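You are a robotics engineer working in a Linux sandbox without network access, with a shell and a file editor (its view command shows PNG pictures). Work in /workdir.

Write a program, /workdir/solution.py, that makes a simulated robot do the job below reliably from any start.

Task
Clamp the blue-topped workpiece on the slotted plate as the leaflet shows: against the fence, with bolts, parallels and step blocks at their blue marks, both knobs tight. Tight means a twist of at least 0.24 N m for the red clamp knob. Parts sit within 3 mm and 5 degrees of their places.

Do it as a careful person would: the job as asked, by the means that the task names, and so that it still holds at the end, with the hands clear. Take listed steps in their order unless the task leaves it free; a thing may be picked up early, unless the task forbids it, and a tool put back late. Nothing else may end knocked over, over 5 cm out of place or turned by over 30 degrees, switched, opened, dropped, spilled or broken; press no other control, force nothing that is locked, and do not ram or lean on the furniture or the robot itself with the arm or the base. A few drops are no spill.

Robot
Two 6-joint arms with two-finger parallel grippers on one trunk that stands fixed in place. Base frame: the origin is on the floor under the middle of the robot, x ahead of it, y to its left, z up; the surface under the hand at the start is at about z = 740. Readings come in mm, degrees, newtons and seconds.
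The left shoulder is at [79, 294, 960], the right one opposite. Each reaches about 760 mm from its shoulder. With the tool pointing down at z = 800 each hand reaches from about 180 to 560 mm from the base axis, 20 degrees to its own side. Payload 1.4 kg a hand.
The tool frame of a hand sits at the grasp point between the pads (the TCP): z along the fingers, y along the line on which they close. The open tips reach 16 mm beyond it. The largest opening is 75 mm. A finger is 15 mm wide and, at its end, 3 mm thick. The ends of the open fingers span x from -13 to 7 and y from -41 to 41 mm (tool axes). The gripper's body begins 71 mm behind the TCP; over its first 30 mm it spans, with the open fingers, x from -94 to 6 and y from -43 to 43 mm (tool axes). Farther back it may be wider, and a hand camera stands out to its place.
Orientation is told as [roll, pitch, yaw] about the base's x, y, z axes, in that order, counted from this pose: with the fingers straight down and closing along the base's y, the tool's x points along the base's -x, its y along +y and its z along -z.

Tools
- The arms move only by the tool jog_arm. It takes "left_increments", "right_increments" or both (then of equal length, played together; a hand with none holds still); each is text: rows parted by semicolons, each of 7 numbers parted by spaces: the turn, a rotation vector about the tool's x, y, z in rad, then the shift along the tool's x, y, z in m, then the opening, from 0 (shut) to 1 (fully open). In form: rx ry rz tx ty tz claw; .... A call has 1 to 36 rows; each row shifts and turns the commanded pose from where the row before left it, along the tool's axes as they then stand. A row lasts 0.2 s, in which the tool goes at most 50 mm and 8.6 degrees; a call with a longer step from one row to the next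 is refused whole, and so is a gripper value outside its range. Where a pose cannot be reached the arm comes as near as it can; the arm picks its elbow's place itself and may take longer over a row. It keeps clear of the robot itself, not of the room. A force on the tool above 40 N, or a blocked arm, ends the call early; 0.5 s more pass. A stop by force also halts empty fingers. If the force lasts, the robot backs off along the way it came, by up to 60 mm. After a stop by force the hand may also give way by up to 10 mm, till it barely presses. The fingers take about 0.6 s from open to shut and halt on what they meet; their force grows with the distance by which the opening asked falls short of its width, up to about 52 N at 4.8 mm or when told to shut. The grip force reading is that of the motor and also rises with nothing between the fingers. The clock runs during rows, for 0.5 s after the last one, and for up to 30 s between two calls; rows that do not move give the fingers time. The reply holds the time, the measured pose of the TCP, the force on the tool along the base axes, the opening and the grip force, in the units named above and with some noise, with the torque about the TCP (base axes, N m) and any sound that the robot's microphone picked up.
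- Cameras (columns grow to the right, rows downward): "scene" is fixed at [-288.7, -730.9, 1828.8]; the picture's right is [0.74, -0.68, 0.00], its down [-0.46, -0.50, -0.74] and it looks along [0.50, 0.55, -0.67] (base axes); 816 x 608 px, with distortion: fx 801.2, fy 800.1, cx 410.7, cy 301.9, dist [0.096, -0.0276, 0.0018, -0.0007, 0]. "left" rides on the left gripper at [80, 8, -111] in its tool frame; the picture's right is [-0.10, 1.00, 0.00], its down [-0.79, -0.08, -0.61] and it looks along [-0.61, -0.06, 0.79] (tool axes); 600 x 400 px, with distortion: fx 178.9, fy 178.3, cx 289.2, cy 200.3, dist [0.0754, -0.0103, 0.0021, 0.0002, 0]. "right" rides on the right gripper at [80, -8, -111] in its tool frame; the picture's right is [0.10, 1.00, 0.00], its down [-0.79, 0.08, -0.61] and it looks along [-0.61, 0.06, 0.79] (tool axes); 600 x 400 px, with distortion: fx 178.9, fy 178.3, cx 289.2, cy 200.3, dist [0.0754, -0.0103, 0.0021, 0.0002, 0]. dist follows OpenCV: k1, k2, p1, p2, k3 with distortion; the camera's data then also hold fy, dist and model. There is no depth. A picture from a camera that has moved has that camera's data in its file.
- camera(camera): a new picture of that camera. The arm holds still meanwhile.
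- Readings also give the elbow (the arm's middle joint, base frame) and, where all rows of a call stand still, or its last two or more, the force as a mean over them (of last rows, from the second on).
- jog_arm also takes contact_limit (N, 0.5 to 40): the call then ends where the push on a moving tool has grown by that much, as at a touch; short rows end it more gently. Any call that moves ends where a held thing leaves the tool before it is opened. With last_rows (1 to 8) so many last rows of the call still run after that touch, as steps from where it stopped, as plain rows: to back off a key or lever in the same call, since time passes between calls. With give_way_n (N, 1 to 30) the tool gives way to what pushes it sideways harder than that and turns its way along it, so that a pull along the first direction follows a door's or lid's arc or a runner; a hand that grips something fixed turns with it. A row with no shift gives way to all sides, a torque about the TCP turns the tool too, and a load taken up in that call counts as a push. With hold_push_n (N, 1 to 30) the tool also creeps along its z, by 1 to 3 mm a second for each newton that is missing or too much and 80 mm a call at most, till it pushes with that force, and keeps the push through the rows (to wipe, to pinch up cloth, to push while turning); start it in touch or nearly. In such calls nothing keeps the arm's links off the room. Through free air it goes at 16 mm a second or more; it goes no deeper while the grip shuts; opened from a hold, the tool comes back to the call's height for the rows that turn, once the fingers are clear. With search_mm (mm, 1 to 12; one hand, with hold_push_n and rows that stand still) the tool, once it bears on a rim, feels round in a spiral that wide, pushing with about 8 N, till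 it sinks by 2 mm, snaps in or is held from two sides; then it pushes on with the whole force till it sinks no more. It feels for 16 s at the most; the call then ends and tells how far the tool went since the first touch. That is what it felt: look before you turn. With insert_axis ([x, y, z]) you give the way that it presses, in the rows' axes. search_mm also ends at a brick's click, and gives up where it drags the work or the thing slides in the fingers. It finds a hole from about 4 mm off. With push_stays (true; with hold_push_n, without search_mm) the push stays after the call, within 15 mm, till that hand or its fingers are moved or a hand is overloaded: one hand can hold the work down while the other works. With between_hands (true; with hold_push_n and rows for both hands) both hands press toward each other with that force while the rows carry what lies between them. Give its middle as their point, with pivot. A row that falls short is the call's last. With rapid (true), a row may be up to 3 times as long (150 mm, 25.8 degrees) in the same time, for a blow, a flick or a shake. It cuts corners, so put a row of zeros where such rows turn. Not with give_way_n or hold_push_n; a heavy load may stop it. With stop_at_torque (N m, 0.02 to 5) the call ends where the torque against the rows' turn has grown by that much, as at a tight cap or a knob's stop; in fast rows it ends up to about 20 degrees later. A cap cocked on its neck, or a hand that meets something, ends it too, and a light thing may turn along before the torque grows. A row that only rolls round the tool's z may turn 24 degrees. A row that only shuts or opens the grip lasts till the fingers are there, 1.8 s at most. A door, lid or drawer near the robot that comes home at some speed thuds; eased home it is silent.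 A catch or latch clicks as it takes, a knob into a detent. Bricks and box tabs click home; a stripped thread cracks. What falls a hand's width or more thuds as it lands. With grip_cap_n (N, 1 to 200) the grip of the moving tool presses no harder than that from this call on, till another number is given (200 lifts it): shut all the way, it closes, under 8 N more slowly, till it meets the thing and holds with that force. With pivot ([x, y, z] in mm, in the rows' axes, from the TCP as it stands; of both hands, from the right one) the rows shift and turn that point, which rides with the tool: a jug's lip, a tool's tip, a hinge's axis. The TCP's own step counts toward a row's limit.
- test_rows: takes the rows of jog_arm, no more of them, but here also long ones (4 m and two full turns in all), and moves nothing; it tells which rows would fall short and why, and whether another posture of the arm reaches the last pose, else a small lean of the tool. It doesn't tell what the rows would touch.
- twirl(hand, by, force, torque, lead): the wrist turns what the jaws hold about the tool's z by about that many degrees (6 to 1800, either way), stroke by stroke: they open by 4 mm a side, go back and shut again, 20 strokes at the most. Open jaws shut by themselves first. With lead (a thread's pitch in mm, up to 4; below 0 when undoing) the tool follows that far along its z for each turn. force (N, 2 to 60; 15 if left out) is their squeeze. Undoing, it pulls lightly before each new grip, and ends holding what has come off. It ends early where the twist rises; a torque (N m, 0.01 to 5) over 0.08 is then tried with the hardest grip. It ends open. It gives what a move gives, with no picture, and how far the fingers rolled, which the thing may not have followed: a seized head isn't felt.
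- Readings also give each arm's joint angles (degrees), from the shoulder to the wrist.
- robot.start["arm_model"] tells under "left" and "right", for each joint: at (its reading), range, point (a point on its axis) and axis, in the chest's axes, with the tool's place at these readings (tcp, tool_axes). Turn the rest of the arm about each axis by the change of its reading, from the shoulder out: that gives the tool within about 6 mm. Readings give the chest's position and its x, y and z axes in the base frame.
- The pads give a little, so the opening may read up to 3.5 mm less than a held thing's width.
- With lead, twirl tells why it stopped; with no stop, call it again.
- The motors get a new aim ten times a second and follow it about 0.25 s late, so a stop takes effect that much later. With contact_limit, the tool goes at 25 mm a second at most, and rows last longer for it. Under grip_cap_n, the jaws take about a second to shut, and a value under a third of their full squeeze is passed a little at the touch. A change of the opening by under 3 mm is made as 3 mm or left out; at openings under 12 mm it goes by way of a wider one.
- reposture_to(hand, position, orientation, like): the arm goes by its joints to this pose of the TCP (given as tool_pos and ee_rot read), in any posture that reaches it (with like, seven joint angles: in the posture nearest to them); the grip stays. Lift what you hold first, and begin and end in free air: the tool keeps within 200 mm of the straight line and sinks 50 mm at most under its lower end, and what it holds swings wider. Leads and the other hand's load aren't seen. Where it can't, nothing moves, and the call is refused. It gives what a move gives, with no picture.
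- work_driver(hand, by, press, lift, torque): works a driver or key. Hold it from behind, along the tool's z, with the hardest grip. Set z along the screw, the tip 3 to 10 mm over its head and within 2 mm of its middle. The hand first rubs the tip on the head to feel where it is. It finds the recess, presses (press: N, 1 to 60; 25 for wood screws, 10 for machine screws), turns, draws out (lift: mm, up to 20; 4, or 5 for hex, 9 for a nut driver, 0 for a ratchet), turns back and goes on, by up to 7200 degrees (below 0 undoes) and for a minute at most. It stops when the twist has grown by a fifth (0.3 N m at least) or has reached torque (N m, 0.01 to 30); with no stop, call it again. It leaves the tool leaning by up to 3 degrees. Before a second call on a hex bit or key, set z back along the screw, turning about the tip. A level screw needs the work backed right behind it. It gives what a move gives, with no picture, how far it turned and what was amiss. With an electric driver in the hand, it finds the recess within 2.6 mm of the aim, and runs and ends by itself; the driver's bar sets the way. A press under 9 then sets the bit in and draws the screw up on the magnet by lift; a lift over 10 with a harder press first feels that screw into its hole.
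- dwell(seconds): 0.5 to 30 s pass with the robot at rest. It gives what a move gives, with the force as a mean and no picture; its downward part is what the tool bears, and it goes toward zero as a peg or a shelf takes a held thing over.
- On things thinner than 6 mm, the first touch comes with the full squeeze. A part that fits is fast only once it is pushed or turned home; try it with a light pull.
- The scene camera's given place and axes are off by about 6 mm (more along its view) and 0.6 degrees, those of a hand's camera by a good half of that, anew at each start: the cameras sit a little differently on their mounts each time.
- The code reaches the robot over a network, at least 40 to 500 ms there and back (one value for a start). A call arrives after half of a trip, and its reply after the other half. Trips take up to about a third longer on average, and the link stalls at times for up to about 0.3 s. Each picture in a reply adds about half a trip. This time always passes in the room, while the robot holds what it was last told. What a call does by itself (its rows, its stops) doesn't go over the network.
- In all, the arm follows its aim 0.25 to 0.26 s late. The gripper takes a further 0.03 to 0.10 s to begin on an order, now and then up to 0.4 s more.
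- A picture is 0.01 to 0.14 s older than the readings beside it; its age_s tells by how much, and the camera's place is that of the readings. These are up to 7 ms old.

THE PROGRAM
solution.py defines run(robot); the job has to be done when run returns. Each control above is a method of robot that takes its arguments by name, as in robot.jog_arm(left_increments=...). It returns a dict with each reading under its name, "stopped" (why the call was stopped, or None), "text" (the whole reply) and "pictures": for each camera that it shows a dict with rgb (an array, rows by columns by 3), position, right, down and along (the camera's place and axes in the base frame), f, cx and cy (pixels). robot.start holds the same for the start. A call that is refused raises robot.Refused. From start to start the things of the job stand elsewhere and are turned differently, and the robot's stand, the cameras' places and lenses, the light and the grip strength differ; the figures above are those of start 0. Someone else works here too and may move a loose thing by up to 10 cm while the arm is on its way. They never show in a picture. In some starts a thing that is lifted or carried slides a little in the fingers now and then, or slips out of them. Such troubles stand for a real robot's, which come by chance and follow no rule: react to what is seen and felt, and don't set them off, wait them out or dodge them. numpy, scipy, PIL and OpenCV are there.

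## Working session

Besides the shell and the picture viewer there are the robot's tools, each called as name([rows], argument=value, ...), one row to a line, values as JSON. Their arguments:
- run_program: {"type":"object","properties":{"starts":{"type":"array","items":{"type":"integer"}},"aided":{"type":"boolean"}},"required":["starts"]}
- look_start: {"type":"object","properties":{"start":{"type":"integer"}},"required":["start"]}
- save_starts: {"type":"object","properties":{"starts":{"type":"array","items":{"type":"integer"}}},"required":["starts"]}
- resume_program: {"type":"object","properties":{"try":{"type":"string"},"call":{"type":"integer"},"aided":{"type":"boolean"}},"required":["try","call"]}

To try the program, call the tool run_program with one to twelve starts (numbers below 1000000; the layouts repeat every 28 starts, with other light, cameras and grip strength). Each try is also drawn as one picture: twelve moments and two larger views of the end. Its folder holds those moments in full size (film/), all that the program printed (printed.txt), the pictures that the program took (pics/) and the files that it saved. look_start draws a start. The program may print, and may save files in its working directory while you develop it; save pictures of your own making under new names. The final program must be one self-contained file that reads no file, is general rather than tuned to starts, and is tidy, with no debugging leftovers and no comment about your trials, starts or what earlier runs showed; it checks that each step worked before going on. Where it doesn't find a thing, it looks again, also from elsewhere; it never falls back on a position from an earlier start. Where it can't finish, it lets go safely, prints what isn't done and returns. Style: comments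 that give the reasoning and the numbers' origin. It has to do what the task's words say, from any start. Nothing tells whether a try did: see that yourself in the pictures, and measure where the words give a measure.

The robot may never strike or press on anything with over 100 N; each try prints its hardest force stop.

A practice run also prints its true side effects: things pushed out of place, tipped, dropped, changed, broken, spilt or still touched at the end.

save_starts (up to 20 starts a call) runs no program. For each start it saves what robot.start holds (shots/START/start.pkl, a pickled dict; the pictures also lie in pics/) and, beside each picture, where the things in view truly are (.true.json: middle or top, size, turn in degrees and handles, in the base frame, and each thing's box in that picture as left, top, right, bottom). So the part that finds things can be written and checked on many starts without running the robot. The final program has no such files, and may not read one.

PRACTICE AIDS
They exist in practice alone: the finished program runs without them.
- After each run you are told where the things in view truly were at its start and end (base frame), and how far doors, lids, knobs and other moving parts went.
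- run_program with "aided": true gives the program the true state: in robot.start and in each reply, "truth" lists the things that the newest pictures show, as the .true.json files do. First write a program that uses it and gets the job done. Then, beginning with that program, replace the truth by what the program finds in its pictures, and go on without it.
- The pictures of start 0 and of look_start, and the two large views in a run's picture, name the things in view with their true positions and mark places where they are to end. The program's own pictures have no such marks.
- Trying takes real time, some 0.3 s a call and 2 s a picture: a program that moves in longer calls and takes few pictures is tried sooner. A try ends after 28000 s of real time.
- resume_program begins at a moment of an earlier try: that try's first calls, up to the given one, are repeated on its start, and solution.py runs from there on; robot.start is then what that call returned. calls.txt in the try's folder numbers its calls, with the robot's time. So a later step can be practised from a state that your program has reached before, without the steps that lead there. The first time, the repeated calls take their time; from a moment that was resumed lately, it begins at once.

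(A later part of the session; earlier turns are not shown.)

```bash
cd /workdir; awk '/STEP parallel/{f=1} f' runs/046_start164/dbg.txt | grep -vE "^     (load|grip|settle|sight)|^    snap|   wind|!! send" | cut -c1-230 | head -150
```

```text
STEP parallel -1
   sightings parallel [63, 64] 0.87+0.53 [-84. 197. -22.]
  inspect parallel (-84.4 197.0 -30.1 yaw 46.9 tilt 0.1) err [ 0.6  0.  -0.1] yaw -0 cpu 57
 pick parallel left cost 3.5 w 10 tilt 23 q [ 22.   9. 154.  -8.  83. -18.] hold [ -18.   -0.   31. -115. -115.   23.] to (-12.2 -20.0 0.0 yaw 90.0 tilt 0.0)
   track parallel (-84.3 197.5 -30.0 yaw 47.0 tilt 0.1) moved [ 0.4  0.3  0.1 -0.  -0.   0.1] err [ 0.6  0.5 -0. ] yaw -0
   track parallel (-84.4 197.9 -29.5 yaw 47.0 tilt 0.1) moved [0.2 0.3 0.5 0.  0.  0. ] err [0.6 0.9 0.5] yaw 0
   see_load  (-82.9 198.7 21.9 yaw 47.0 tilt 0.3) err [ 1.1 -0.2 -1.1] yaw 0
   see_load  (-16.9 -22.3 31.7 yaw 89.6 tilt 0.7) err [ 1.2 -0.3 -0.3] yaw -0 T1
   see_load  (-11.2 -21.9 3.7 yaw 89.7 tilt 0.3) err [ 1.8  0.1 -0.3] yaw -0
   see_load  (-8.3 -23.3 3.3 yaw 89.9 tilt 0.8) err [ 1.7 -0.2 -0.7] yaw -0 T1
   see_load  (-10.8 -23.2 0.4 yaw 89.8 tilt 0.8) err [ 1.3 -0.2 -0.6] yaw -0 T1
  approach ->0.7 (-12.6 -21.3 0.7 yaw 89.9 tilt 0.6) F [-1.9, 2.9, 3.2]
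  feel_load (-11.7 -23.3 0.2 yaw 89.3 tilt 0.5) err [-0.7 -0.2  0.2] yaw -1
  touch_down off 3.3 (-11.7 -23.3 0.2 yaw 89.3 tilt 0.5) aim (-12.2 -20.0 0.0 yaw 90.0 tilt 0.0)
   see_load  (-11.3 -22.1 1.7 yaw 89.7 tilt 0.5) err [-0.3  0.   0.7] yaw -0
   see_load  (-9.9 -23.7 3.0 yaw 89.7 tilt 1.0) err [ 0.  -0.5 -0. ] yaw -0 T1
   see_load  (-9.9 -23.5 2.3 yaw 89.5 tilt 0.8) err [ 0.1 -0.4  0.3] yaw -1 T1
  approach ->0.8 (-13.2 -19.9 0.8 yaw 89.9 tilt 0.4) F [-3.7, 4.2, 1.1]
  feel_load (-10.8 -22.6 0.1 yaw 89.2 tilt 0.5) err [-0.8 -0.5  0.1] yaw -2
  touch_down off 2.9 (-10.8 -22.6 0.1 yaw 89.2 tilt 0.5) aim (-12.2 -20.0 0.0 yaw 90.0 tilt 0.0)
   see_load  (-10.4 -22.0 1.2 yaw 89.7 tilt 0.4) err [-0.4 -0.9  0.2] yaw -1
   see_load  (-10.2 -23.2 1.2 yaw 89.9 tilt 0.9) err [-0.1 -0.1  0.2] yaw -1 T1
   see_load  (-10.3 -23.3 1.6 yaw 89.9 tilt 0.9) err [-0.3 -0.2  0.5] yaw -1 T1
  approach ->1.1 (-12.0 -20.5 1.1 yaw 90.0 tilt 0.7) F [-4.9, 5.1, 3.8]
  feel_load (-10.3 -23.1 0.3 yaw 89.7 tilt 0.7) err [-0.2 -1.1  0.3] yaw -1 T1
  touch_down off 3.7 (-10.3 -23.1 0.3 yaw 89.7 tilt 0.7) aim (-12.2 -20.0 0.0 yaw 90.0 tilt 0.0)
   see_load  (-10.6 -23.1 1.0 yaw 89.7 tilt 0.8) err [-0.5  0.   1. ] yaw -1 T1
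   see_load  (-10.4 -22.3 1.7 yaw 89.5 tilt 0.7) err [-0.4 -0.2  0.7] yaw -1 T1
   see_load  (-10.4 -23.1 2.5 yaw 89.4 tilt 1.0) err [-0.3 -0.9  0.5] yaw -2 T1
  approach ->1.6 (-11.8 -20.2 1.6 yaw 90.1 tilt 1.0) F [-3.3, 1.0, 3.8]
  feel_load (-10.1 -23.2 0.5 yaw 89.8 tilt 1.0) err [ 0.  -1.1  0.5] yaw -1 T1
  touch_down off 3.8 (-10.1 -23.2 0.5 yaw 89.8 tilt 1.0) aim (-12.2 -20.0 0.0 yaw 90.0 tilt 0.0)
   track parallel (-10.1 -22.3 0.0 yaw 90.6 tilt 0.0) moved [-1.2 -2.1  0.   0.  -0.   0.6] err [-0.1 -0.3  0. ] yaw -0
  review parallel (-9.9 -22.0 0.0 yaw 91.0 tilt 0.1) err [ 0.1 -0.   0. ] yaw -0
PRINT Mishap: a parallel is 3.1 mm off its place. t=593
   sightings parallel [88, 89] 0.26+0.52 [-10. -23.   8.] | 0.26+0.50 [-10. -23.   8.] | 0.27+0.49 [-11. -23.   5.] | 0.20+0.11 [ 8. 30.  5.]
  inspect parallel (-10.4 -22.6 0.1 yaw 90.9 tilt 0.0) err [-0.4 -0.6  0.1] yaw -0 cpu 63
 pick parallel right cost 4.1 w 10 tilt 23 q [ 43.  33. 105.  27. 105.  40.] hold [ -18.   -0.   35. -115. -115.   23.] to (-10.4 -22.6 0.1 yaw 90.9 tilt 0.0)
   track parallel (-10.2 -22.3 0.1 yaw 90.6 tilt 0.0) moved [ 0.3 -0.2  0.  -0.   0.  -0.3] err [-0.2 -0.3  0.1] yaw -0
   track parallel (-10.3 -22.3 0.2 yaw 90.8 tilt 0.0) moved [0.  0.1 0.  0.  0.  0.1] err [-0.3 -0.3  0.2] yaw -0
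   see_load  (-11.1 -20.4 4.0 yaw 89.8 tilt 0.4) err [-1.2 -0.5 -1. ] yaw -0
   see_load  (-10.9 -17.7 5.3 yaw 89.9 tilt 1.0) err [-0.9  0.2 -0.7] yaw -0 T1
  approach ->-0.3 (-13.1 -19.7 -0.3 yaw 90.1 tilt 0.2) F [0.1, -1.2, 1.0]
  feel_load (-12.0 -19.4 0.1 yaw 90.4 tilt 0.2) err [ 0.  -0.5  0.1] yaw 0
  touch_down off 0.6 (-12.0 -19.4 0.1 yaw 90.4 tilt 0.2) aim (-12.2 -20.0 0.0 yaw 90.0 tilt 0.0)
   track parallel (-12.0 -19.3 0.0 yaw 90.4 tilt 0.0) moved [-0.1 -0.2  0.  -0.  -0.   0.4] err [ 0.  -0.3  0. ] yaw 0
  review parallel (-11.8 -19.3 0.1 yaw 90.2 tilt 0.1) err [ 0.2 -0.3  0.1] yaw 0
DONE parallel -1 (-11.8 -19.3 0.1 yaw 90.2 tilt 0.1) call 377 t=646 cpu 65
STEP parallel 1
   sightings parallel [98, 99] 0.84+0.48 [ 68. 319. -20.] | 0.58+0.35 [ 51. 318. -20.]
  inspect parallel (67.8 317.8 -30.0 yaw 93.9 tilt 0.0) err [-0.2 -0.2  0. ] yaw -0 cpu 67
 pick parallel left cost 3.4 w 10 tilt 22 q [ -0.  29. 124.   1.  93.   4.] hold [ -18.   -0.   31. -115. -115.   23.] to (-12.2 20.0 0.0 yaw 90.0 tilt 0.0)
   track parallel (67.9 319.5 -28.7 yaw 93.6 tilt 0.0) moved [ 1.7 -0.2  1.2 -0.   0.  -0.2] err [-0.1  1.5  1.3] yaw -0
   track parallel (67.0 319.6 -29.1 yaw 93.6 tilt 0.0) moved [ 0.1  0.9 -0.4  0.  -0.  -0.1] err [-1.   1.6  0.9] yaw -0
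   see_load  (66.4 319.5 21.4 yaw 93.2 tilt 0.3) err [2.4 0.5 0.4] yaw -1 T1
   see_load  (-14.9 21.9 35.1 yaw 90.4 tilt 0.7) err [ 1.2 -0.1 -0.9] yaw -1 T1
   see_load  (-9.9 16.3 4.3 yaw 89.1 tilt 0.6) err [ 2.  -0.7 -0.7] yaw -1
   see_load  (-8.9 14.5 3.7 yaw 89.4 tilt 1.5) err [ 2.  -0.4 -0.3] yaw -1 T1
   see_load  (-9.0 15.1 5.1 yaw 89.8 tilt 1.7) err [ 1.8 -0.8 -0.9] yaw -0 T1
  approach ->0.0 (-12.7 20.9 0.0 yaw 89.9 tilt 0.9) F [-2.7, 3.5, 2.2]
  feel_load (-12.6 18.7 0.6 yaw 89.7 tilt 1.0) err [-0.8 -0.4  0.6] yaw -0 T1
  touch_down off 1.4 (-12.6 18.7 0.6 yaw 89.7 tilt 1.0) aim (-12.2 20.0 0.0 yaw 90.0 tilt 0.0)
   see_load  (-10.7 16.4 3.5 yaw 89.7 tilt 0.9) err [-0.8  0.5  0.5] yaw -0
   see_load  (-10.6 17.8 1.5 yaw 89.6 tilt 0.5) err [-0.7 -0.1  0.5] yaw -0
   see_load  (-10.4 16.6 2.2 yaw 89.8 tilt 0.9) err [-0.4 -0.2  0.2] yaw -0 T1
  approach ->1.1 (-12.1 19.7 1.1 yaw 90.0 tilt 0.7) F [-5.1, 4.4, 5.7]
  feel_load (-10.2 16.5 0.3 yaw 89.7 tilt 0.8) err [-0.3 -0.4  0.3] yaw -0 T1
  touch_down off 4.0 (-10.2 16.5 0.3 yaw 89.7 tilt 0.8) aim (-12.2 20.0 0.0 yaw 90.0 tilt 0.0)
   see_load  (-10.4 17.2 1.0 yaw 89.6 tilt 0.7) err [-0.4  0.3  1. ] yaw -0 T1
   see_load  (-10.6 16.1 2.7 yaw 89.4 tilt 1.1) err [-0.6  0.2  0.7] yaw -1 T1
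   see_load  (-10.6 15.9 1.6 yaw 89.6 tilt 1.2) err [-0.6  0.   0.6] yaw -0 T1
  approach ->0.8 (-13.0 19.7 0.8 yaw 89.7 tilt 0.8) F [-5.7, 5.4, 1.8]
  feel_load (-10.1 16.6 0.2 yaw 89.3 tilt 0.8) err [-0.1 -0.3  0.2] yaw -1 T1
  touch_down off 4.0 (-10.1 16.6 0.2 yaw 89.3 tilt 0.8) aim (-12.2 20.0 0.0 yaw 90.0 tilt 0.0)
   see_load  (-10.4 17.9 1.0 yaw 89.5 tilt 0.7) err [-0.4  0.   1. ] yaw -1 T1
   see_load  (-10.1 16.3 2.4 yaw 89.7 tilt 1.2) err [-0.1  0.5  0.4] yaw -0 T1
   see_load  (-10.4 16.7 2.8 yaw 89.6 tilt 1.0) err [-0.3 -0.1 -0.2] yaw -0 T1
  approach ->1.0 (-12.2 20.7 1.0 yaw 90.0 tilt 0.6) F [-5.4, 4.3, 3.9]
  feel_load (-9.9 18.1 0.2 yaw 89.6 tilt 0.4) err [0.1 0.2 0.2] yaw -0 T1
  touch_down off 2.9 (-9.9 18.1 0.2 yaw 89.6 tilt 0.4) aim (-12.2 20.0 0.0 yaw 90.0 tilt 0.0)
   track parallel (-10.2 18.5 0.0 yaw 89.8 tilt 0.0) moved [-1.7 -1.4  0.   0.   0.  -0.2] err [-0.2  0.5  0. ] yaw -0
  review parallel (-10.1 18.7 -0.1 yaw 89.6 tilt 0.1) err [-0.1  0.7 -0.1] yaw -0
  review parallel (-11.7 -19.5 0.0 yaw 90.5 tilt 0.1) err [ 0.3 -0.5  0. ] yaw 0
PRINT Mishap: a parallel is 2.5 mm off its place. t=847
   sightings parallel [125, 126] 0.50+0.72 [-10.  18.   8.] | 0.53+0.63 [-10.  18.   7.] | -0.26+0.56 [-11.  -9.   8.] | -0.25+0.48 [-14.  -9.   8.]
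  inspect parallel (-9.9 18.3 -0.0 yaw 89.4 tilt 0.0) err [ 0.1  0.3 -0. ] yaw -1 cpu 73
 pick parallel left cost 4.1 w 10 tilt 23 q [ 49.  33. 105.  22. 107.  47.] hold [ -18.   -0.   35. -115. -115.   23.] to (-9.9 18.3 -0.0 yaw 89.4 tilt 0.0)
   track parallel (-9.9 18.0 -0.0 yaw 89.6 tilt 0.0) moved [-0.3 -0.  -0.   0.   0.   0.1] err [ 0.1  0.  -0. ] yaw -0
   track parallel (-10.1 18.2 0.0 yaw 89.7 tilt 0.1) moved [ 0.2  0.2  0.  -0.   0.   0.2] err [-0.1  0.2  0. ] yaw -0
   see_load  (-10.3 16.5 1.0 yaw 89.9 tilt 0.3) err [ 0.7 -0.5 -3. ] yaw -0
   see_load  (-8.6 16.3 2.4 yaw 89.6 tilt 0.6) err [ 1.3 -0.6 -2.6] yaw -0 T1
   see_load  (-9.2 17.6 2.5 yaw 90.1 tilt 0.9) err [ 0.7 -0.4 -2.5] yaw 0 T1
  approach ->-2.0 (-13.2 20.8 -2.0 yaw 90.0 tilt 0.2) F [-3.6, 4.4, 2.1]
  feel_load (-13.4 18.1 0.1 yaw 89.5 tilt 0.0) err [-1.4  0.1  0.1] yaw -0
  touch_down off 2.2 (-13.4 18.1 0.1 yaw 89.5 tilt 0.0) aim (-12.2 20.0 0.0 yaw 90.0 tilt 0.0)
   see_load  (-11.1 20.3 0.7 yaw 89.9 tilt 0.3) err [-1.1  0.3  0.7] yaw -0
   see_load  (-11.9 17.0 1.5 yaw 89.7 tilt 1.0) err [-1.8  0.2  0.5] yaw -0 T1
   see_load  (-11.2 17.1 2.0 yaw 89.4 tilt 0.9) err [-1.1  0.2 -0. ] yaw -1 T1
  approach ->1.0 (-13.5 21.2 1.0 yaw 89.8 tilt 0.9) F [-4.5, 3.5, 4.2]
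  feel_load (-11.0 18.8 0.5 yaw 89.3 tilt 0.8) err [-0.9 -0.2  0.5] yaw -1
  touch_down off 1.7 (-11.0 18.8 0.5 yaw 89.3 tilt 0.8) aim (-12.2 20.0 0.0 yaw 90.0 tilt 0.0)
   see_load  (-11.7 18.3 1.3 yaw 89.6 tilt 0.7) err [-1.6 -0.7  1.3] yaw -0
   see_load  (-11.1 18.6 1.5 yaw 89.5 tilt 0.6) err [-1.   0.6  0.5] yaw -1
   see_load  (-11.2 16.6 1.3 yaw 89.3 tilt 1.0) err [-1.1  0.8  0.3] yaw -1 T1
  approach ->1.0 (-13.5 20.7 1.0 yaw 89.9 tilt 0.7) F [-2.8, 2.2, 5.0]
  feel_load (-10.7 18.3 0.2 yaw 89.5 tilt 0.6) err [-0.6  0.4  0.2] yaw -1
  touch_down off 2.3 (-10.7 18.3 0.2 yaw 89.5 tilt 0.6) aim (-12.2 20.0 0.0 yaw 90.0 tilt 0.0)
   see_load  (-10.8 18.6 1.5 yaw 89.7 tilt 0.6) err [-0.8  0.7  0.4] yaw -0
   see_load  (-10.6 16.9 2.0 yaw 89.8 tilt 1.0) err [-0.6  0.1  0. ] yaw -0 T1
   see_load  (-10.8 17.6 0.6 yaw 89.3 tilt 0.8) err [-0.7  0.7  0.6] yaw -1 T1
  approach ->0.8 (-13.2 20.2 0.8 yaw 89.9 tilt 0.9) F [-1.9, -0.8, 3.2]
  feel_load (-10.7 17.6 0.3 yaw 89.6 tilt 0.9) err [-0.6 -0.3  0.3] yaw -0 T1
  touch_down off 2.8 (-10.7 17.6 0.3 yaw 89.6 tilt 0.9) aim (-12.2 20.0 0.0 yaw 90.0 tilt 0.0)
   track parallel (-10.7 17.6 0.0 yaw 89.4 tilt 0.0) moved [-1.6 -2.1  0.   0.  -0.  -0.6] err [-0.7  0.6  0. ] yaw -1
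  review parallel (-10.2 17.9 -0.0 yaw 89.3 tilt 0.1) err [-0.2  0.9 -0. ] yaw -1
  review parallel (-11.6 -19.6 0.0 yaw 90.6 tilt 0.0) err [ 0.4 -0.6  0. ] yaw 1
PRINT Mishap: a parallel is 2.9 mm off its place. t=1042
   sightings parallel [150, 151] 0.47+0.67 [-10.  17.   8.] | 0.34+0.64 [-10.  18.   8.] | -0.25+0.27 [-18. -10.   8.] | -0.27+0.23 [-11. -11.   8.]
  inspect parallel (-10.0 17.4 -0.5 yaw 89.3 tilt 0.1) err [-0.   0.4 -0.5] yaw -1 cpu 79
 pick parallel left cost 4.0 w 10 tilt 22 q [ 49.  34. 104.  22. 107.  47.] hold [ -18.   -0.   31. -115. -115.   23.] to (-10.0 17.4 -0.5 yaw 89.3 tilt 0.1)
   track parallel (-9.8 17.4 -0.4 yaw 89.3 tilt 0.1) moved [-0.  -0.2  0.   0.   0.  -0. ] err [ 0.2  0.4 -0.4] yaw -1
   track parallel (-10.0 17.3 -0.4 yaw 89.4 tilt 0.1) moved [-0.1  0.2  0.  -0.   0.   0.1] err [ 0.   0.3 -0.4] yaw -1
   see_load  (-10.4 17.6 0.7 yaw 89.9 tilt 0.1) err [ 1.6 -0.4 -3.3] yaw -0
   see_load  (-9.4 16.6 2.6 yaw 89.7 tilt 0.4) err [ 1.5 -0.4 -3.4] yaw -0 T1
   see_load  (-9.2 15.9 3.3 yaw 89.6 tilt 0.4) err [ 1.8 -0.1 -3.7] yaw -0 T1
  approach ->-1.9 (-12.6 19.7 -1.9 yaw 90.2 tilt 0.3) F [-0.5, -0.2, 2.4]
  feel_load (-17.7 17.8 0.1 yaw 89.7 tilt 0.2) err [-5.7 -0.2  0.1] yaw -0
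  touch_down off 5.9 (-17.7 17.8 0.1 yaw 89.7 tilt 0.2) aim (-12.2 20.0 0.0 yaw 90.0 tilt 0.0)
   see_load  (-15.5 19.1 2.6 yaw 89.2 tilt 0.8) err [-5.4  0.1  0.6] yaw -1 T1
   see_load  (-16.0 18.9 1.7 yaw 89.4 tilt 1.1) err [-5.9 -0.1  0.7] yaw -1 T1
   see_load  (-16.1 19.1 0.9 yaw 89.4 tilt 1.2) err [-5.9  0.1 -0.1] yaw -1 T1
  approach ->1.4 (-17.8 22.0 1.4 yaw 89.8 tilt 1.7) F [-6.1, 4.2, 4.9]
  feel_load (-18.8 19.2 0.9 yaw 89.3 tilt 1.4) err [-8.6  0.2 -0.1] yaw -1 T1
  touch_down off 6.7 (-18.8 19.2 0.9 yaw 89.3 tilt 1.4) aim (-12.2 20.0 0.0 yaw 90.0 tilt 0.0)
   see_load  (-18.7 19.6 1.5 yaw 89.3 tilt 1.5) err [-9.5  0.5  0.5] yaw -1 T1
   see_load  (-18.9 19.2 1.3 yaw 89.2 tilt 1.5) err [-9.7  0.2  0.3] yaw -1 T1
   see_load  (-18.9 19.2 1.3 yaw 89.3 tilt 1.5) err [-9.7  0.2  0.3] yaw -1 T1
  approach ->1.8 (-21.2 21.7 1.8 yaw 89.6 tilt 2.0) F [-7.7, 4.3, 6.3]
  feel_load (-19.9 19.0 1.1 yaw 89.3 tilt 1.9) err [-10.7  -0.1   0.1] yaw -1 T2
  touch_down off 7.8 (-19.9 19.0 1.1 yaw 89.3 tilt 1.9) aim (-12.2 20.0 0.0 yaw 90.0 tilt 0.0)
   see_load  (-19.8 19.5 1.8 yaw 89.2 tilt 2.1) err [-10.5   0.5   0.8] yaw -1 T2
   see_load  (-20.1 19.2 1.4 yaw 89.2 tilt 2.0) err [-10.8   0.2   0.4] yaw -1 T2
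   see_load  (-20.1 19.2 1.4 yaw 89.1 tilt 1.9) err [-10.8   0.2   0.4] yaw -1 T2
  approach ->1.5 (-22.6 21.8 1.5 yaw 89.3 tilt 2.2) F [-9.7, 4.3, 6.3]
  feel_load (-20.4 19.2 1.3 yaw 89.1 tilt 2.0) err [-11.1   0.2   0.3] yaw -1 T1
  touch_down off 8.3 (-20.4 19.2 1.3 yaw 89.1 tilt 2.0) aim (-12.2 20.0 0.0 yaw 90.0 tilt 0.0)
   track parallel (-26.6 18.7 -0.0 yaw 89.5 tilt 0.0) moved [-2.2  4.2 -0.  -0.  -0.  -0.5] err [-16.6   0.7  -0. ] yaw -1
  review parallel (-26.8 18.6 -0.1 yaw 89.8 tilt 0.1) err [-16.8   0.6  -0.1] yaw -0
PRINT Mishap: a parallel is 14.7 mm off its place. t=1182
   sightings parallel [173, 174] 0.58+0.80 [-10.  18.   8.] | 0.32+0.47 [-26.  18.   8.] | -0.21+0.37 [-12. -10.   8.] | 0.13+0.40 [-12.  20.   6.]
```

```bash
cd /workdir; cat src/85_handler.py
```

```text
# ---------------------------------------------------------------- handling parts

def in_slot(kind, pose):
    """Whether a bolt's head is under the lips of the middle slot."""
    return (kind is BOLT and pose is not None and pose[Z, Z] > 0.95
            and (abs(pose[:3, 3] - [0, 0, SLOT_FLOOR]) < [8, LAND_END + 10, 6]).all())


class Handler:
    """Takes parts up and sets them down, and checks each move in the hand's camera."""

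    PAD_MIDDLE = np.array([0, 0, 8.0])
    HELD = 0.2  # the share of its outline that a held part shows at least
    # Where a part catches on a rim, it is tried at these offsets (mm) along and across the
    # camera's line of sight; along it, the picture tells least.
    OFFSETS = [(0, 0), (0, 0), (1, 0), (-1, 0), (0, 0.8), (0, -0.8), (2, 0), (-2, 0)]

    def __init__(self, rig, scout):
        self.rig, self.scout, self.bench = rig, scout, rig.bench

    def track(self, thing, arm, sideways=2.0, height=0.3):
        """Renew a thing's pose from where the hand is; Mishap if it has gone."""
        view, kind = self.rig.snap(arm), thing.kind
        # With the plate out of sight, the calibration errs by some 0.5 % of the distance from it.
        drift = 0 if view.locked else norm(thing.middle[:2]) / 200
        doubt = flat_doubt(thing.pose, np.hypot(sideways, drift), 2, np.hypot(height, drift))
        sighting = Sighting([view], kind, thing.pose, doubt, self.bench.solids([thing]))
        if sighting.fit.count < 15:
            return  # it is out of sight, so the fingers will have to tell
        # A part scores 0.6 even in a poor picture, and bare table next to nothing.
        if sighting.contrast + sighting.fit.support < max(0.55 - 0.1 * len(thing.not_at), 0.3):
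            thing.not_at.append(thing.pose)
            # At first it has most likely been moved; after that, the view may be to blame.
            raise (arm.fail if thing.not_at[1:] else Mishap)(f"a {kind.name} is not where it was expected")
        thing.pose = thing.last_known = sighting.pose

    def fit_load(self, arm, view, slide, sideways):
        """Fit the load in a picture. Its weight may have drawn it down by about `slide`."""
        down = np.r_[-arm.tool[Z, :3] * [1, 0, 1], 0, 0, 0]
        spread = np.c_[np.diag([sideways, 0.4, 0.5, 1, 1 + slide / 4, 1.5]), slide * down]
        pad = shift(*self.PAD_MIDDLE)
        basis = jacobian(lambda x: pad @ twist(spread @ x) @ inv(pad) @ arm.hold, np.zeros(7))
        return Fit([view], arm.load.kind.solid, arm.tool @ arm.hold, basis, self.bench.solids())

    def see_load(self, arm, fresh=False):
        """Check how the load sits in the fingers; returns whether it has slid.

        One picture tells little about depth, so a hold that still fits is left as it is.
        """
        view, kind = self.rig.snap(arm), arm.load.kind
        fit, loose = self.fit_load(arm, view, 0, 0.7), self.fit_load(arm, view, 3, 2 if fresh else 0.7)
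        if loose.support * loose.count > 1.12 * fit.support * fit.count + 4:
            fit = loose
        if fit.support < self.HELD:
            raise Mishap(f"a {kind.name} does not sit in the fingers as it should")
        gap = untwist(inv(arm.tool @ arm.hold) @ fit.pose)
        slid = gap @ fit.information @ gap > 25
        if fresh or slid:
            arm.hold = inv(arm.tool) @ fit.pose
        return slid

    def feel_load(self, arm, pose, doubt):
        """The load bears on what would carry it at `pose`. With its height known to within
        `doubt`, one picture tells its place, and so the hold, much better."""
        kind, view = arm.load.kind, self.rig.snap(arm)
        guess = arm.tool @ arm.hold
        error = kind.solid.lowest(pose) - kind.solid.lowest(guess)
        error -= np.clip(error, -doubt, doubt)
        # The error lies mostly along the line of sight, unless that is nearly level.
        sight = unit(kind.middle(guess) - view.eye)
        guess = shift(*error * sight[:2] * sight[Z] / max(sight[Z] ** 2, 0.25), error) @ guess
        fit = Fit([view], kind.solid, guess, flat_doubt(guess, 1.5, 1, 0.15, 0.4), self.bench.solids())
        if fit.support > self.HELD:
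            arm.hold = inv(arm.tool) @ fit.pose

    def headroom(self, arm, tool, relief):
        """How far the hand and its load must rise from `tool` to clear all that lies round."""
        heights = np.arange(20, 90, 5)
        tools = raised(tool, heights)
        clear = self.rig.room(arm, relief, tools, 8) >= 12
        reach = np.isfinite(comfort(arm.joints(tools), 2))
        return heights[reach & clear].min(initial=heights[reach].max(initial=35))

    def opening_for(self, thing, tool, width):
        """The opening that leaves the fingers most room, inside and outside."""
        skin = apply(inv(tool) @ thing.pose, thing.kind.skin)
        width = 2 * abs(skin[on_finger(skin, 1), Y]).max(initial=width / 2)
        openings = np.minimum(width + np.array([6, 8, 10, 13, 16]), MAX_OPENING)
        outside = self.bench.relief([thing]).hand_room(np.repeat(tool[None], 5, 0), openings, 0.3)
        return openings[np.minimum(outside + 1, (openings - width) / 2).argmax()]

    def straddle(self, thing, move):
        """Bring the open fingers down on both sides of a thing; returns the tool's aim."""
        arm, kind = move.arm, thing.kind
        grasp = inv(thing.pose) @ move.start @ inv(move.hold)  # the tool's pose in the part's frame
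        tool = thing.pose @ grasp
        arm.grip(self.opening_for(thing, tool, move.width))
        height = self.headroom(arm, tool, self.bench.relief(floor=CRUISE))
        self.rig.travel(arm, arm.joints(raised(tool, height)))
        self.track(thing, arm)
        # The last look is taken with the fingertips just above the part.
        tip = apply(tool, np.array([[0, 0, FINGER_TIP]]))[0, Z]
        above = np.clip(apply(thing.pose, kind.solid.corners)[:, Z].max() + 6 - tip, 10, height)
        arm.line(raised(thing.pose @ grasp, above), 8)
        self.track(thing, arm)
        tool = thing.pose @ grasp
        sideways = np.clip((arm.opening - move.width) / 6, 0.7, 1.3)
        arm.settle(raised(tool, above), [sideways, sideways, 3, 1.5, 1.5, 1.5], self.PAD_MIDDLE)
        arm.line(raised(tool, 1), 5, free=False)
        slack = np.array([1.2, 1.2, 0.7, 1.5, 1.5, 1.5]) + stretch(arm.q) * np.array([0.6, 0.6, 1.5, 0, 0, 0])
        arm.settle(tool, slack, self.PAD_MIDDLE)
        if (short := -arm.miss(tool, self.PAD_MIDDLE)[Z]) > 2:
            arm.sink(self.PAD_MIDDLE, short - 2, 2)
        if arm.miss(tool, self.PAD_MIDDLE)[Z] < -2.5:
            raise arm.fail(f"the fingers did not get down round a {kind.name}")
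        return tool

    def close(self, thing, move):
        move.arm.grip(0)
        if not -4.5 < move.arm.opening - move.width < 2.5:
            raise move.arm.fail(f"the fingers missed a {thing.kind.name}")

    def grasp(self, thing, move):
        arm, tool = move.arm, self.straddle(thing, move)
        # Closing squares the part to the pads and centres it; along them it stays where it was.
        slip = untwist(inv(arm.tool) @ tool) * [1, 0, 1, 0, 1, 0]
        self.close(thing, move)
        arm.load, arm.hold, arm.width = thing, twist(slip) @ move.hold, move.width
        thing.pose = None

    def lift(self, arm):
        """Go up until the hand and its load are clear: straight, if the arm can."""
        height = self.headroom(arm, arm.tool, self.bench.relief(floor=CRUISE))
        if joint_room(arm.joints(raised(arm.tool, np.linspace(0, height, 6)))).min() > 0.5:
            arm.line(raised(arm.tool, height), 7, free=False)
        else:
            arm.sink(self.PAD_MIDDLE, -height, 0)

    def carry(self, arm, pose):
        """Bring the load to a clear height over a pose."""
        for _ in range(3):
            tool = pose @ inv(arm.hold)
            if np.isinf(comfort(arm.joints(tool), 2)):
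                raise Mishap(f"the {arm.name} arm cannot bring a {arm.load.kind.name} there")
            self.rig.travel(arm, arm.joints(raised(tool, self.headroom(arm, tool, self.bench.relief()))))
            if not self.see_load(arm):
                break
        if self.bench.relief().hand_room((pose @ inv(arm.hold))[None], arm.opening + 6, -0.5) < 0:
            raise Mishap(f"a {arm.load.kind.name} has slid too far in the fingers")

    def height(self, arm, pose):
        """How far the load is above a pose."""
        return (arm.tool @ arm.hold - pose)[Z, 3]

    def approach(self, arm, pose, least, most, slack=0.4, lean=1.0):
        """Line the load up above a pose, then let it sink to between `least` and `most` below it.

        A plain move ends up to 3 mm off, so it aims higher than the trims, which must not let
        the load touch either.
        """
        arm.line(arm.up_the_arc(pose @ inv(arm.hold), arm.hold[:3, 3], 6), 6)
        if (height := self.height(arm, pose)) < 2.5:
            arm.sink(arm.hold[:3, 3], height - 2.5, -2)
        for leeway in (1, 1.4, 1.8):
            self.see_load(arm)
            point, tool = arm.hold[:3, 3], pose @ inv(arm.hold)
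            hover, sideways = arm.up_the_arc(tool, point, 4.3), leeway * slack
            if arm.settle(hover, [sideways, sideways, 2.2, lean, lean, leeway], point, on_arc=True):
                break
        arm.sink(point, self.height(arm, pose) + least, most - least)

    def push(self, arm, pose):
        """Press the load straight towards a pose; returns by how much it stays short.

        The arm is so soft that 10 mm make only 2 N sideways and 5 N downward.
        """
        tool = pose @ inv(arm.hold)
        arm.line(tool, 3, free=False)
        return arm.miss(tool, arm.hold[:3, 3])[:3]

    def insert(self, arm, mouth, depth):
        """Lower the load by `depth` into its hole or onto its bolt, which it meets at `mouth`."""
        self.carry(arm, mouth)
        sight = unit(arm.tool @ arm.model.mount()[:, 2] * [1, 1, 0, 0])[:3]
        for offset in np.array(self.OFFSETS) @ [sight, np.cross([0, 0, 1], sight)]:
            pose = shift(*offset) @ mouth
            self.approach(arm, pose, 1.5, 3.5)
            # Sinking on aslant would jam it; now that it is guided, a straight push will do.
            self.push(arm, raised(pose, -8))
            if self.height(arm, pose) < -2:
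                self.push(arm, raised(pose, -depth - 4))
                if self.height(arm, pose) < -0.6 * depth:
                    return
            self.feel_load(arm, mouth, 1)
        raise arm.fail(f"a {arm.load.kind.name} would not go in")

    def lower(self, arm, pose):
        """Press the load lightly down to a pose, and check that it has got there."""
        for press in (3, 7):
            self.push(arm, raised(pose, -press))
            if self.height(arm, pose) < 3:
                return
        raise arm.fail(f"a {arm.load.kind.name} does not go all the way down")

    def touch_down(self, arm, pose, slack):
        """Stand the load, which is above it, on a flat support; returns how far off it lands."""
        self.approach(arm, pose, -1, 4, slack, 1.8)
        if self.height(arm, pose) > 4.5:  # all it might meet is 9 mm high or more
            raise arm.fail(f"a {arm.load.kind.name} met something before it was down")
        self.feel_load(arm, pose, 0)
        return norm((arm.tool @ arm.hold - pose)[:2, 3])

    def put(self, arm, pose):
        """Stand the load at a pose, lifting it again as long as it lands too far off."""
        for allowed in (0.9, 1.1, 1.3, 1.5):
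            if self.touch_down(arm, pose, 0.5) < allowed:
                return

    def let_go(self, arm, pose):
        """Let go of the load, which then rests at about `pose`, and lift the hand off it."""
        arm.relax()
        thing = arm.load
        thing.pose = arm.tool @ arm.hold
        arm.grip(self.opening_for(thing, arm.tool, arm.width))
        arm.load = None
        thing.pose = thing.last_known = shift(*(thing.pose - pose)[:2, 3]) @ pose
        self.lift(arm)

    def release(self, arm, pose):
        """Let go of the load and see where it has come to rest."""
        thing = arm.load
        self.let_go(arm, pose)
        self.track(thing, arm, 1.5, 0.15)

    def fetch(self, thing, target):
        """Take a thing in a grasp that suits the stop that `target()` makes; returns the move."""
        for _ in range(6):
            self.scout.locate(thing)
            stop = target()
            move = plan(self.rig, thing, stop)
            self.grasp(thing, move)
            self.lift(move.arm)
            self.see_load(move.arm, fresh=True)
            if move.target is stop:
                return move
            self.carry(move.arm, move.end)
            self.touch_down(move.arm, move.end, 1.5)
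            level = thing.kind.levelled(move.end)[0]
            self.release(move.arm, raised(level, TABLE - thing.kind.solid.lowest(level)))
        raise Mishap(f"a {thing.kind.name} could not be brought into a fit grasp")

    def set_aside(self, arm):
        """Put the load down on a free spot of the table, however it sits in the fingers."""
        thing, relief = arm.load, self.bench.relief()
        self.lift(arm)
        spots = table_spots(self.rig, thing.kind, arm.tool[:3, 3])
        poses = np.array([shift(*spot) @ turn(Z, heading) @ rest @ same for spot in spots
                          for heading in range(0, 360, 30) for rest in thing.kind.rests
                          for same in thing.kind.symmetry])
        tools = poses @ inv(arm.hold)
        cost = comfort(arm.joints(tools)) + 6 * tools[:, Z, Z] - poses[:, Z, Z]
        best = np.argsort(cost)[:min(60, np.isfinite(cost).sum())]
        if not len(best):
            raise Mishap(f"there is nowhere to put a {thing.kind.name} down")
        # If it has slid up between the fingers, it must be let go just above the table.
        gaps = np.arange(0, 40, 2)
        room = np.array([relief.hand_room(raised(tools[best], gap), arm.opening + 6) for gap in gaps])
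        lowest = np.where(room.max(0) > 1, gaps[(room > 1).argmax(0)], 99)
        choice = (cost[best] + lowest).argmin()
        tool = raised(tools[best[choice]], lowest[choice])
        self.rig.travel(arm, arm.joints(raised(tool, self.headroom(arm, tool, relief))))
        self.rig.snap(arm)
        arm.line(raised(tool, -1), 5, free=False)
        self.let_go(arm, poses[best[choice]])

    def recover(self):
        """After a mishap: empty the hands safely and take them clear."""
        for arm in self.rig.arms:
            if arm.load:
                arm.grip(0)
                pose = arm.tool @ arm.hold
                if arm.opening < 2.5:
                    arm.load.pose = arm.load.last_known = pose  # the search begins where it fell
                    arm.load = None
                elif in_slot(arm.load.kind, pose):
                    self.let_go(arm, pose)
                else:
                    self.set_aside(arm)
            elif arm.claw == 0:
                arm.grip(arm.opening + 10)
            if abs(arm.q - PARKED).max() > 10:
                self.lift(arm)

    def withdraw(self):
        """End with empty hands, well clear of the work."""
        for _ in range(3):
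            with contextlib.suppress(Mishap):
                self.recover()
                for arm in self.rig.arms:
                    self.rig.travel(arm, PARKED)
                return
```

```bash
cd /workdir; cat src/90_job.py; sed -n 1,200p src/30_models.py | grep -n -i -A40 "plate" | head -120
```

```text
# ---------------------------------------------------------------- the job

def lengthwise(x, y, z, end=1):
    """A pose on the plate with the part's x along the slots, pointing to the plate's `end`."""
    return shift(x, y, z) @ turn(Z, 90 * end)


def nearest(poses, pose):
    return poses[norm(untwist(inv(pose) @ poses), axis=1).argmin()]


class Job:
    """The leaflet's steps. Heights follow from the parts' sizes, places from the blue marks."""

    # For each attempt at a step, in mm; the task allows 3, and measuring errs by up to 0.5.
    SLACKS = (1.8, 1.8, 2.0, 2.0, 2.2, 2.2, 2.4, 2.4, 2.6, 2.6)
    # A washer will follow its bolt. A block is aimed 0.7 mm outward, to leave its strap room.
    EXTRA_SLACK = {WASHER: 1.5, BLOCK: -0.4}
    HELD_DOWN_BY = {PARALLEL: WORKPIECE, WORKPIECE: STRAP, BLOCK: STRAP}  # till then they lie loose
    # The workpiece with the fence behind it, as one thing to be pinched.
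    PAIR = Kind("workpiece", WORKPIECE.solid, None, None, turns(1), [],
                [Pinch(shift(y=-7), 64, (-9, 9, 2, 12))])

    def __init__(self, robot):
        self.rig = Rig(robot)
        self.bench, self.scout = self.rig.bench, Scout(self.rig)
        self.handler = Handler(self.rig, self.scout)
        self.placed = {}  # (kind, end of the plate) -> thing

    def fetch(self, thing, pose, **wishes):
        """Take a thing up for a pose; returns the arm and the pose's equal that suits the grasp."""
        kind = thing.kind
        move = self.handler.fetch(thing, lambda: Stop(self.rig, kind, pose @ kind.symmetry,
                                                      self.bench.relief([thing]), **wishes))
        return move.arm, move.end

    def take_in_place(self, thing, goal, **wishes):
        """Grip a part that has only to be shifted; returns the same as `fetch`."""
        kind = thing.kind
        stop = Stop(self.rig, kind, thing.pose @ kind.symmetry, self.bench.relief([thing]),
                    [shift(*kind.middle(goal) - thing.middle)], **wishes)
        move = Move(stop, stop).feasible()
        self.handler.grasp(thing, move)
        return move.arm, nearest(goal @ kind.symmetry, move.start)

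    def stand(self, thing, goal):
        """Stand a part on the plate or on the parallels, coming down well clear of the fence."""
        if thing.nearly_placed():
            arm, pose = self.take_in_place(thing, goal, tilt=30)
        else:
            arm, pose = self.fetch(thing, goal, tilt=30)
            self.handler.carry(arm, shift(-4) @ pose)
            arm.line(shift(-4, 0, 9) @ pose @ inv(arm.hold), 5)
        self.handler.put(arm, pose)
        self.handler.release(arm, pose)

    def enter_slot(self, thing, goal):
        """Stand a bolt in the end pocket and work its head under the slot's lips."""
        handler, way = self.handler, -LAND_END - 11 - goal[Y, 3]
        arm, pose = self.fetch(thing, goal, tilt=30, closing=Y,
                               moves=[shift(y=y) for y in np.linspace(way - 5, 0, 5)[:-1]])
        mouth = shift(y=way) @ pose
        handler.carry(arm, shift(y=-5) @ mouth)
        handler.push(arm, shift(0, -5, 6) @ mouth)
        # The head has only 0.6 mm of play to each side, but pressed against the land's end it
        # snaps in as it is drawn past. It trails the soft arm by some 5 mm.
        for aside in (8, -11, 13, -13):
            handler.touch_down(arm, shift(y=-1.8) @ mouth, 0.5)
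            sweep = ((0, 7), (-aside, 7), (aside, 7), (-aside / 2, 7), (0, 10), (0, 15))
            tools = np.array([shift(x, y, -0.7) @ mouth @ inv(arm.hold) for x, y in sweep])
            arm.follow(arm.joints(tools), 2, free=False)
            if (arm.tool @ arm.hold - mouth)[Y, 3] > 4.5:
                return arm, pose
            handler.push(arm, shift(y=-9) @ mouth)
        raise arm.fail("a bolt would not enter the slot")

    def slide_in(self, thing, goal):
        """Bring a bolt to its mark. Gripped, it would tilt the soft wrist and wedge in the slot,
        so one open finger, leaning back, pushes it along with its very tip."""
        handler = self.handler
        if in_slot(BOLT, thing.pose):
            self.scout.review([thing], 4)
            arm, pose = self.take_in_place(thing, goal, closing=Y)
        else:
            arm, pose = self.enter_slot(thing, goal)
        tool = pose @ inv(arm.hold)
        tool = raised(tool, 3 - (tool[Z] @ HAND_OUTLINE[:2].T).min())
        way = (arm.tool - tool)[Y, 3]
        ahead = -np.sign(way) * 6  # at this opening the bolt trails the hand's middle by 6 mm
        arm.grip(20)
        arm.load, thing.pose = None, shift(y=way) @ pose
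        leaning = about(goal[:3, 3] * [1, 1, 0], turn(X, 0.8 * ahead)) @ tool
        for y in np.linspace(way, ahead, int(abs(way) / 15) + 2):
            arm.line(shift(y=y) @ leaning, 5)
            lag = arm.miss(shift(y=y) @ leaning, handler.PAD_MIDDLE)[Y]
            thing.pose = shift(y=y - lag - ahead) @ pose
            if abs(lag) > 10:
                raise Mishap("a bolt sticks in the slot")
        arm.line(tool, 4)
        self.rig.snap(arm)
        arm.settle(tool, [1.5, 0.5, 2, 1, 1.5, 2], handler.PAD_MIDDLE)
        for opening in (6, 20):  # closing centres it
            arm.grip(opening)
        handler.lift(arm)
        thing.pose = pose
        handler.track(thing, arm, 1.5, 0.15)

    def plug_in(self, thing, goal):
        """Set the fence's pins into their holes."""
        arm, pose = self.fetch(thing, goal, tilt=30)
        self.handler.insert(arm, raised(pose, 10), 10)
        self.handler.lower(arm, pose)
        self.handler.release(arm, pose)

    def seat(self, thing, goal):
        """Stand the workpiece just short of the fence, then pinch the two together."""
        handler = self.handler
        self.stand(thing, shift(-1.8) @ goal)
        thing.pose = nearest(thing.pose @ WORKPIECE.symmetry, goal)
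        stop = Stop(self.rig, self.PAIR, goal[None], self.bench.relief([thing]))
        move = Move(stop, stop).feasible()
        handler.straddle(thing, move)
        handler.close(thing, move)
        thing.pose = shift(y=thing.pose[Y, 3]) @ goal
        move.arm.grip(MAX_OPENING)
        handler.lift(move.arm)
        handler.track(thing, move.arm, 1.5, 0.15)

    def bolt_tip(self, goal):
        bolt = self.placed[BOLT, np.sign(goal[Y, 3])]
        self.scout.review([bolt])
        return apply(bolt.pose, np.array([[0, 0, 78]]))[0]

    def lay_strap(self, thing, goal):
        """Lower a strap over its bolt, well clear of the block's top step, then back onto the
        step below."""
        handler, tip, end = self.handler, self.bolt_tip(goal), np.sign(goal[Y, 3])
        # Its heel keeps 2 mm off the top step, which begins 13.5 mm beyond the block's middle.
        excess = end * (goal[Y, 3] - self.placed[BLOCK, end].middle[Y]) + 35 + 2 - 13.5
        goal = shift(y=-end * np.clip(excess, 0, 1)) @ goal
        if thing.nearly_placed():
            arm, pose = self.take_in_place(thing, goal, tilt=25)
        else:
            arm, pose = self.fetch(thing, goal, tilt=25)
            inward = shift(tip[X], -3 * end) @ pose
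            handler.insert(arm, raised(inward, tip[Z] - goal[Z, 3]), 12)
            handler.lower(arm, raised(inward, 7))
        handler.put(arm, shift(tip[X] / 2) @ pose)
        handler.release(arm, pose)

    def lay_washer(self, thing, goal):
        """Lower a washer over its bolt and let it drop the last bit, for the fingers' sake."""
        handler, tip = self.handler, self.bolt_tip(goal)
        arm, pose = self.fetch(thing, shift(*tip[:2], goal[Z, 3] + 4), tilt=25)
        handler.insert(arm, raised(pose, tip[Z] - goal[Z, 3] - 4), 11)
        handler.release(arm, raised(pose, -4))

    def screw_on(self, knob, goal):
        """Set a knob on its bolt, down which it slides by 8 mm to the thread, and wind it tight."""
        handler = self.handler
        if knob.near_goal() and knob.pose[Z, Z] > 0.9:
            self.scout.review([knob], height=1.5)
        else:
            arm, pose = self.fetch(knob, shift(*self.bolt_tip(goal)), tilt=20)
            handler.insert(arm, pose, 8)
            handler.let_go(arm, raised(pose, -8))
            handler.track(knob, arm, 0.8, 0.5)
        # If it has been tightened off its mark, two turns back set the bolt free again.
        Winder(handler, knob, goal).tighten(back=720 * (knob.pose[Z, 3] < goal[Z, 3] + 1))

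    def steps(self):
        for end in (1, -1):
            yield BOLT, end, lengthwise(0, end * BOLT_Y, SLOT_FLOOR), self.slide_in
        yield FENCE, 0, lengthwise(FENCE_X, 0, -10), self.plug_in
        for end in (-1, 1):
            yield PARALLEL, end, lengthwise(-12.2, end * PARALLEL_Y, 0), self.stand
        yield WORKPIECE, 0, lengthwise(0, 0, 16), self.seat
        for end in (-1, 1):
            yield BLOCK, end, lengthwise(0, end * 78.2, 0, end), self.stand
        for end in (-1, 1):
            yield STRAP, end, lengthwise(0, end * 55, 36, end), self.lay_strap
        for end in (-1, 1):
            yield WASHER, end, shift(*self.placed[BOLT, end].pose[:2, 3], 46), self.lay_washer
        for end in (-1, 1):
            yield KNOB, end, shift(0, end * BOLT_Y, 50), self.screw_on

    def is_done(self, thing, slack):
        """After a mishap: look for a thing that was left on the plate; it may have fallen, or
        have come to rest in its place anyway."""
        if thing.near_goal() or in_slot(thing.kind, thing.pose):
            self.scout.locate(thing)
        # The workpiece and the knobs take more than placing.
        return thing.kind not in (WORKPIECE, KNOB) and thing.near_goal() and thing.error() < slack

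    def disturbed(self):
        """Strike off the placed parts that lay loose and have been moved; returns whether any have."""
        before = len(self.placed)
        for key, thing in list(self.placed.items()):
            covers = [t for t in self.bench.things if t.kind is self.HELD_DOWN_BY.get(thing.kind)]
            if covers and not any(t.near_goal() and norm(t.middle - thing.middle) < 70 for t in covers):
                if not self.scout.still_there(thing):
                    print(f"Mishap: a {thing.kind.name} is no longer in its place.")
                    del self.placed[key]
        return len(self.placed) < before

    def do(self, kind, end, goal, skill):
        """Carry out one step, and again after a mishap, each time with a little more slack. It is
        broken off if an earlier step turns out to be undone."""
        free = [t for t in self.bench.things if t.kind is kind and t not in self.placed.values()]
        thing = min(free, key=lambda t: np.inf if t.pose is None else norm(t.middle - goal[:3, 3]))
        upset, thing.goal = thing.goal is not None, goal
        for slack in np.add(self.SLACKS, self.EXTRA_SLACK.get(kind, 0)):
            try:
                if upset:
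                    self.handler.recover()
                if not (upset and self.is_done(thing, slack)):
                    skill(thing, goal)
                shows = kind is KNOB or self.scout.review([thing])
                if self.disturbed():
                    return
                if not shows:
                    raise Mishap(f"a {kind.name} does not show in its place")
                if thing.error() > slack:
                    raise Mishap(f"a {kind.name} is {thing.error():.1f} mm off its place")
                self.placed[kind, end] = thing
                return
            except Mishap as mishap:
                print(f"Mishap: {mishap}.")
                upset = True
        raise Mishap(f"a {kind.name} could not be put in its place")

    def build(self):
        """Always do the first step that is not done; of 14, a few may come round again."""
        for _ in range(24):
            due = next((step for step in self.steps() if step[:2] not in self.placed), None)
            if due is None:
                return
            self.do(*due)

    def inspect(self):
        """Measure the clamp once more, since tightening may have shifted something."""
        for side in (-1, 1):
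            self.scout.review([thing for (kind, end), thing in self.placed.items()
                               if end * side >= 0 and kind in (WORKPIECE, BLOCK, STRAP, KNOB)])

    def report(self):
        # Bolts and washers are hidden by now; they are where their knobs are.
        faults = [f"{thing.kind.name} not placed" for thing in self.bench.things
                  if thing not in self.placed.values()]
        faults += [f"{thing.kind.name} {thing.error():.1f} mm off" for thing in self.placed.values()
                   if thing.kind not in (BOLT, WASHER) and thing.error() > 3]
        print("Not done: " + ", ".join(faults) + "." if faults else "The workpiece is clamped.")

    def run(self):
        try:
            self.scout.survey()
            self.build()
            self.inspect()
        except Exception as trouble:  # whatever ends the job, the hands must still let go
            print(f"Stopping: {trouble}.")
        self.handler.withdraw()
        self.report()


def run(robot):
    Job(robot).run()
60:# ---------------------------------------------------------------- the plate
61:# The plate's frame is the world frame: origin in the middle of its top, x away from the robot,
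62-# y to the left along the slots. All sizes were measured in close pictures.
63-
64-TABLE, TABLE_FRONT, TABLE_LEFT, TABLE_RIGHT = -30.0, -195.0, 335.0, -480.0
65-SLOT_HALF, SLOT_PITCH, LAND_END = 4.8, 48.0, 102.0
66-RIM_X, RIM_Y, RIM_WIDTH = 62.0, 134.0, 8.0
67-BOLT_Y, FENCE_X, PIN_Y, PARALLEL_Y = 43.0, 32.0, 18.0, 20.0
68-SLOT_FLOOR = -13.5
69-
70-
71:def on_plate(points):
72-    return (abs(points[..., :2]) < [75, 147]).all(-1)
73-
74-
75:def plate_marks():
76-    metal, rim, blue = (0, 1, 0), (0, 0, 1), (-0.5, -0.5, 1)
77-    s, p, e, x, y, w = SLOT_HALF, SLOT_PITCH, LAND_END, RIM_X, RIM_Y, RIM_WIDTH
78-    marks = Marks()
79-    for near, far in ((s, p - s), (s - p, -s)):
80-        marks.add([(near, -e), (far, -e), (far, e), (near, e)], metal, closed=True)
81-    half = [(p + s, e), (p + s, -e), (x, -e), (x, -y), (-x, -y), (-x, -e)]
82-    marks.add(half + [(-a, -b) for a, b in half], metal, closed=True)
83-    marks.add(np.array([(-1, -1), (1, -1), (1, 1), (-1, 1)]) * (x + w, y + w), rim, closed=True)
84-    for end in (1, -1):
85-        marks.add(circle(4.1, 0, FENCE_X, end * PIN_Y, 12)[::-1], metal, closed=True)
86-        marks.add([(-7.5, end * BOLT_Y), (-17, end * BOLT_Y + 4), (-17, end * BOLT_Y - 4)],
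87-                  blue, closed=True)
88-        a, b = end * (PARALLEL_Y - 6.5), end * (PARALLEL_Y + 6.5)
89-        strokes = [[(s + 1, a), (24, a), (24, b), (s + 1, b)]]
90-        strokes += [[(-s - 1, k), (s + 1 - p, k)] for k in (a, b)]
91-        strokes += [np.array([(s + 1, 53.6), (14, 53.6), (14, e - 2)]) * (k, end) for k in (1, -1)]
92-        for stroke in strokes:
93-            marks.add(stroke, blue, stroke=True)
94-    return marks
95-
96-
97:PLATE_MARKS = plate_marks()
```

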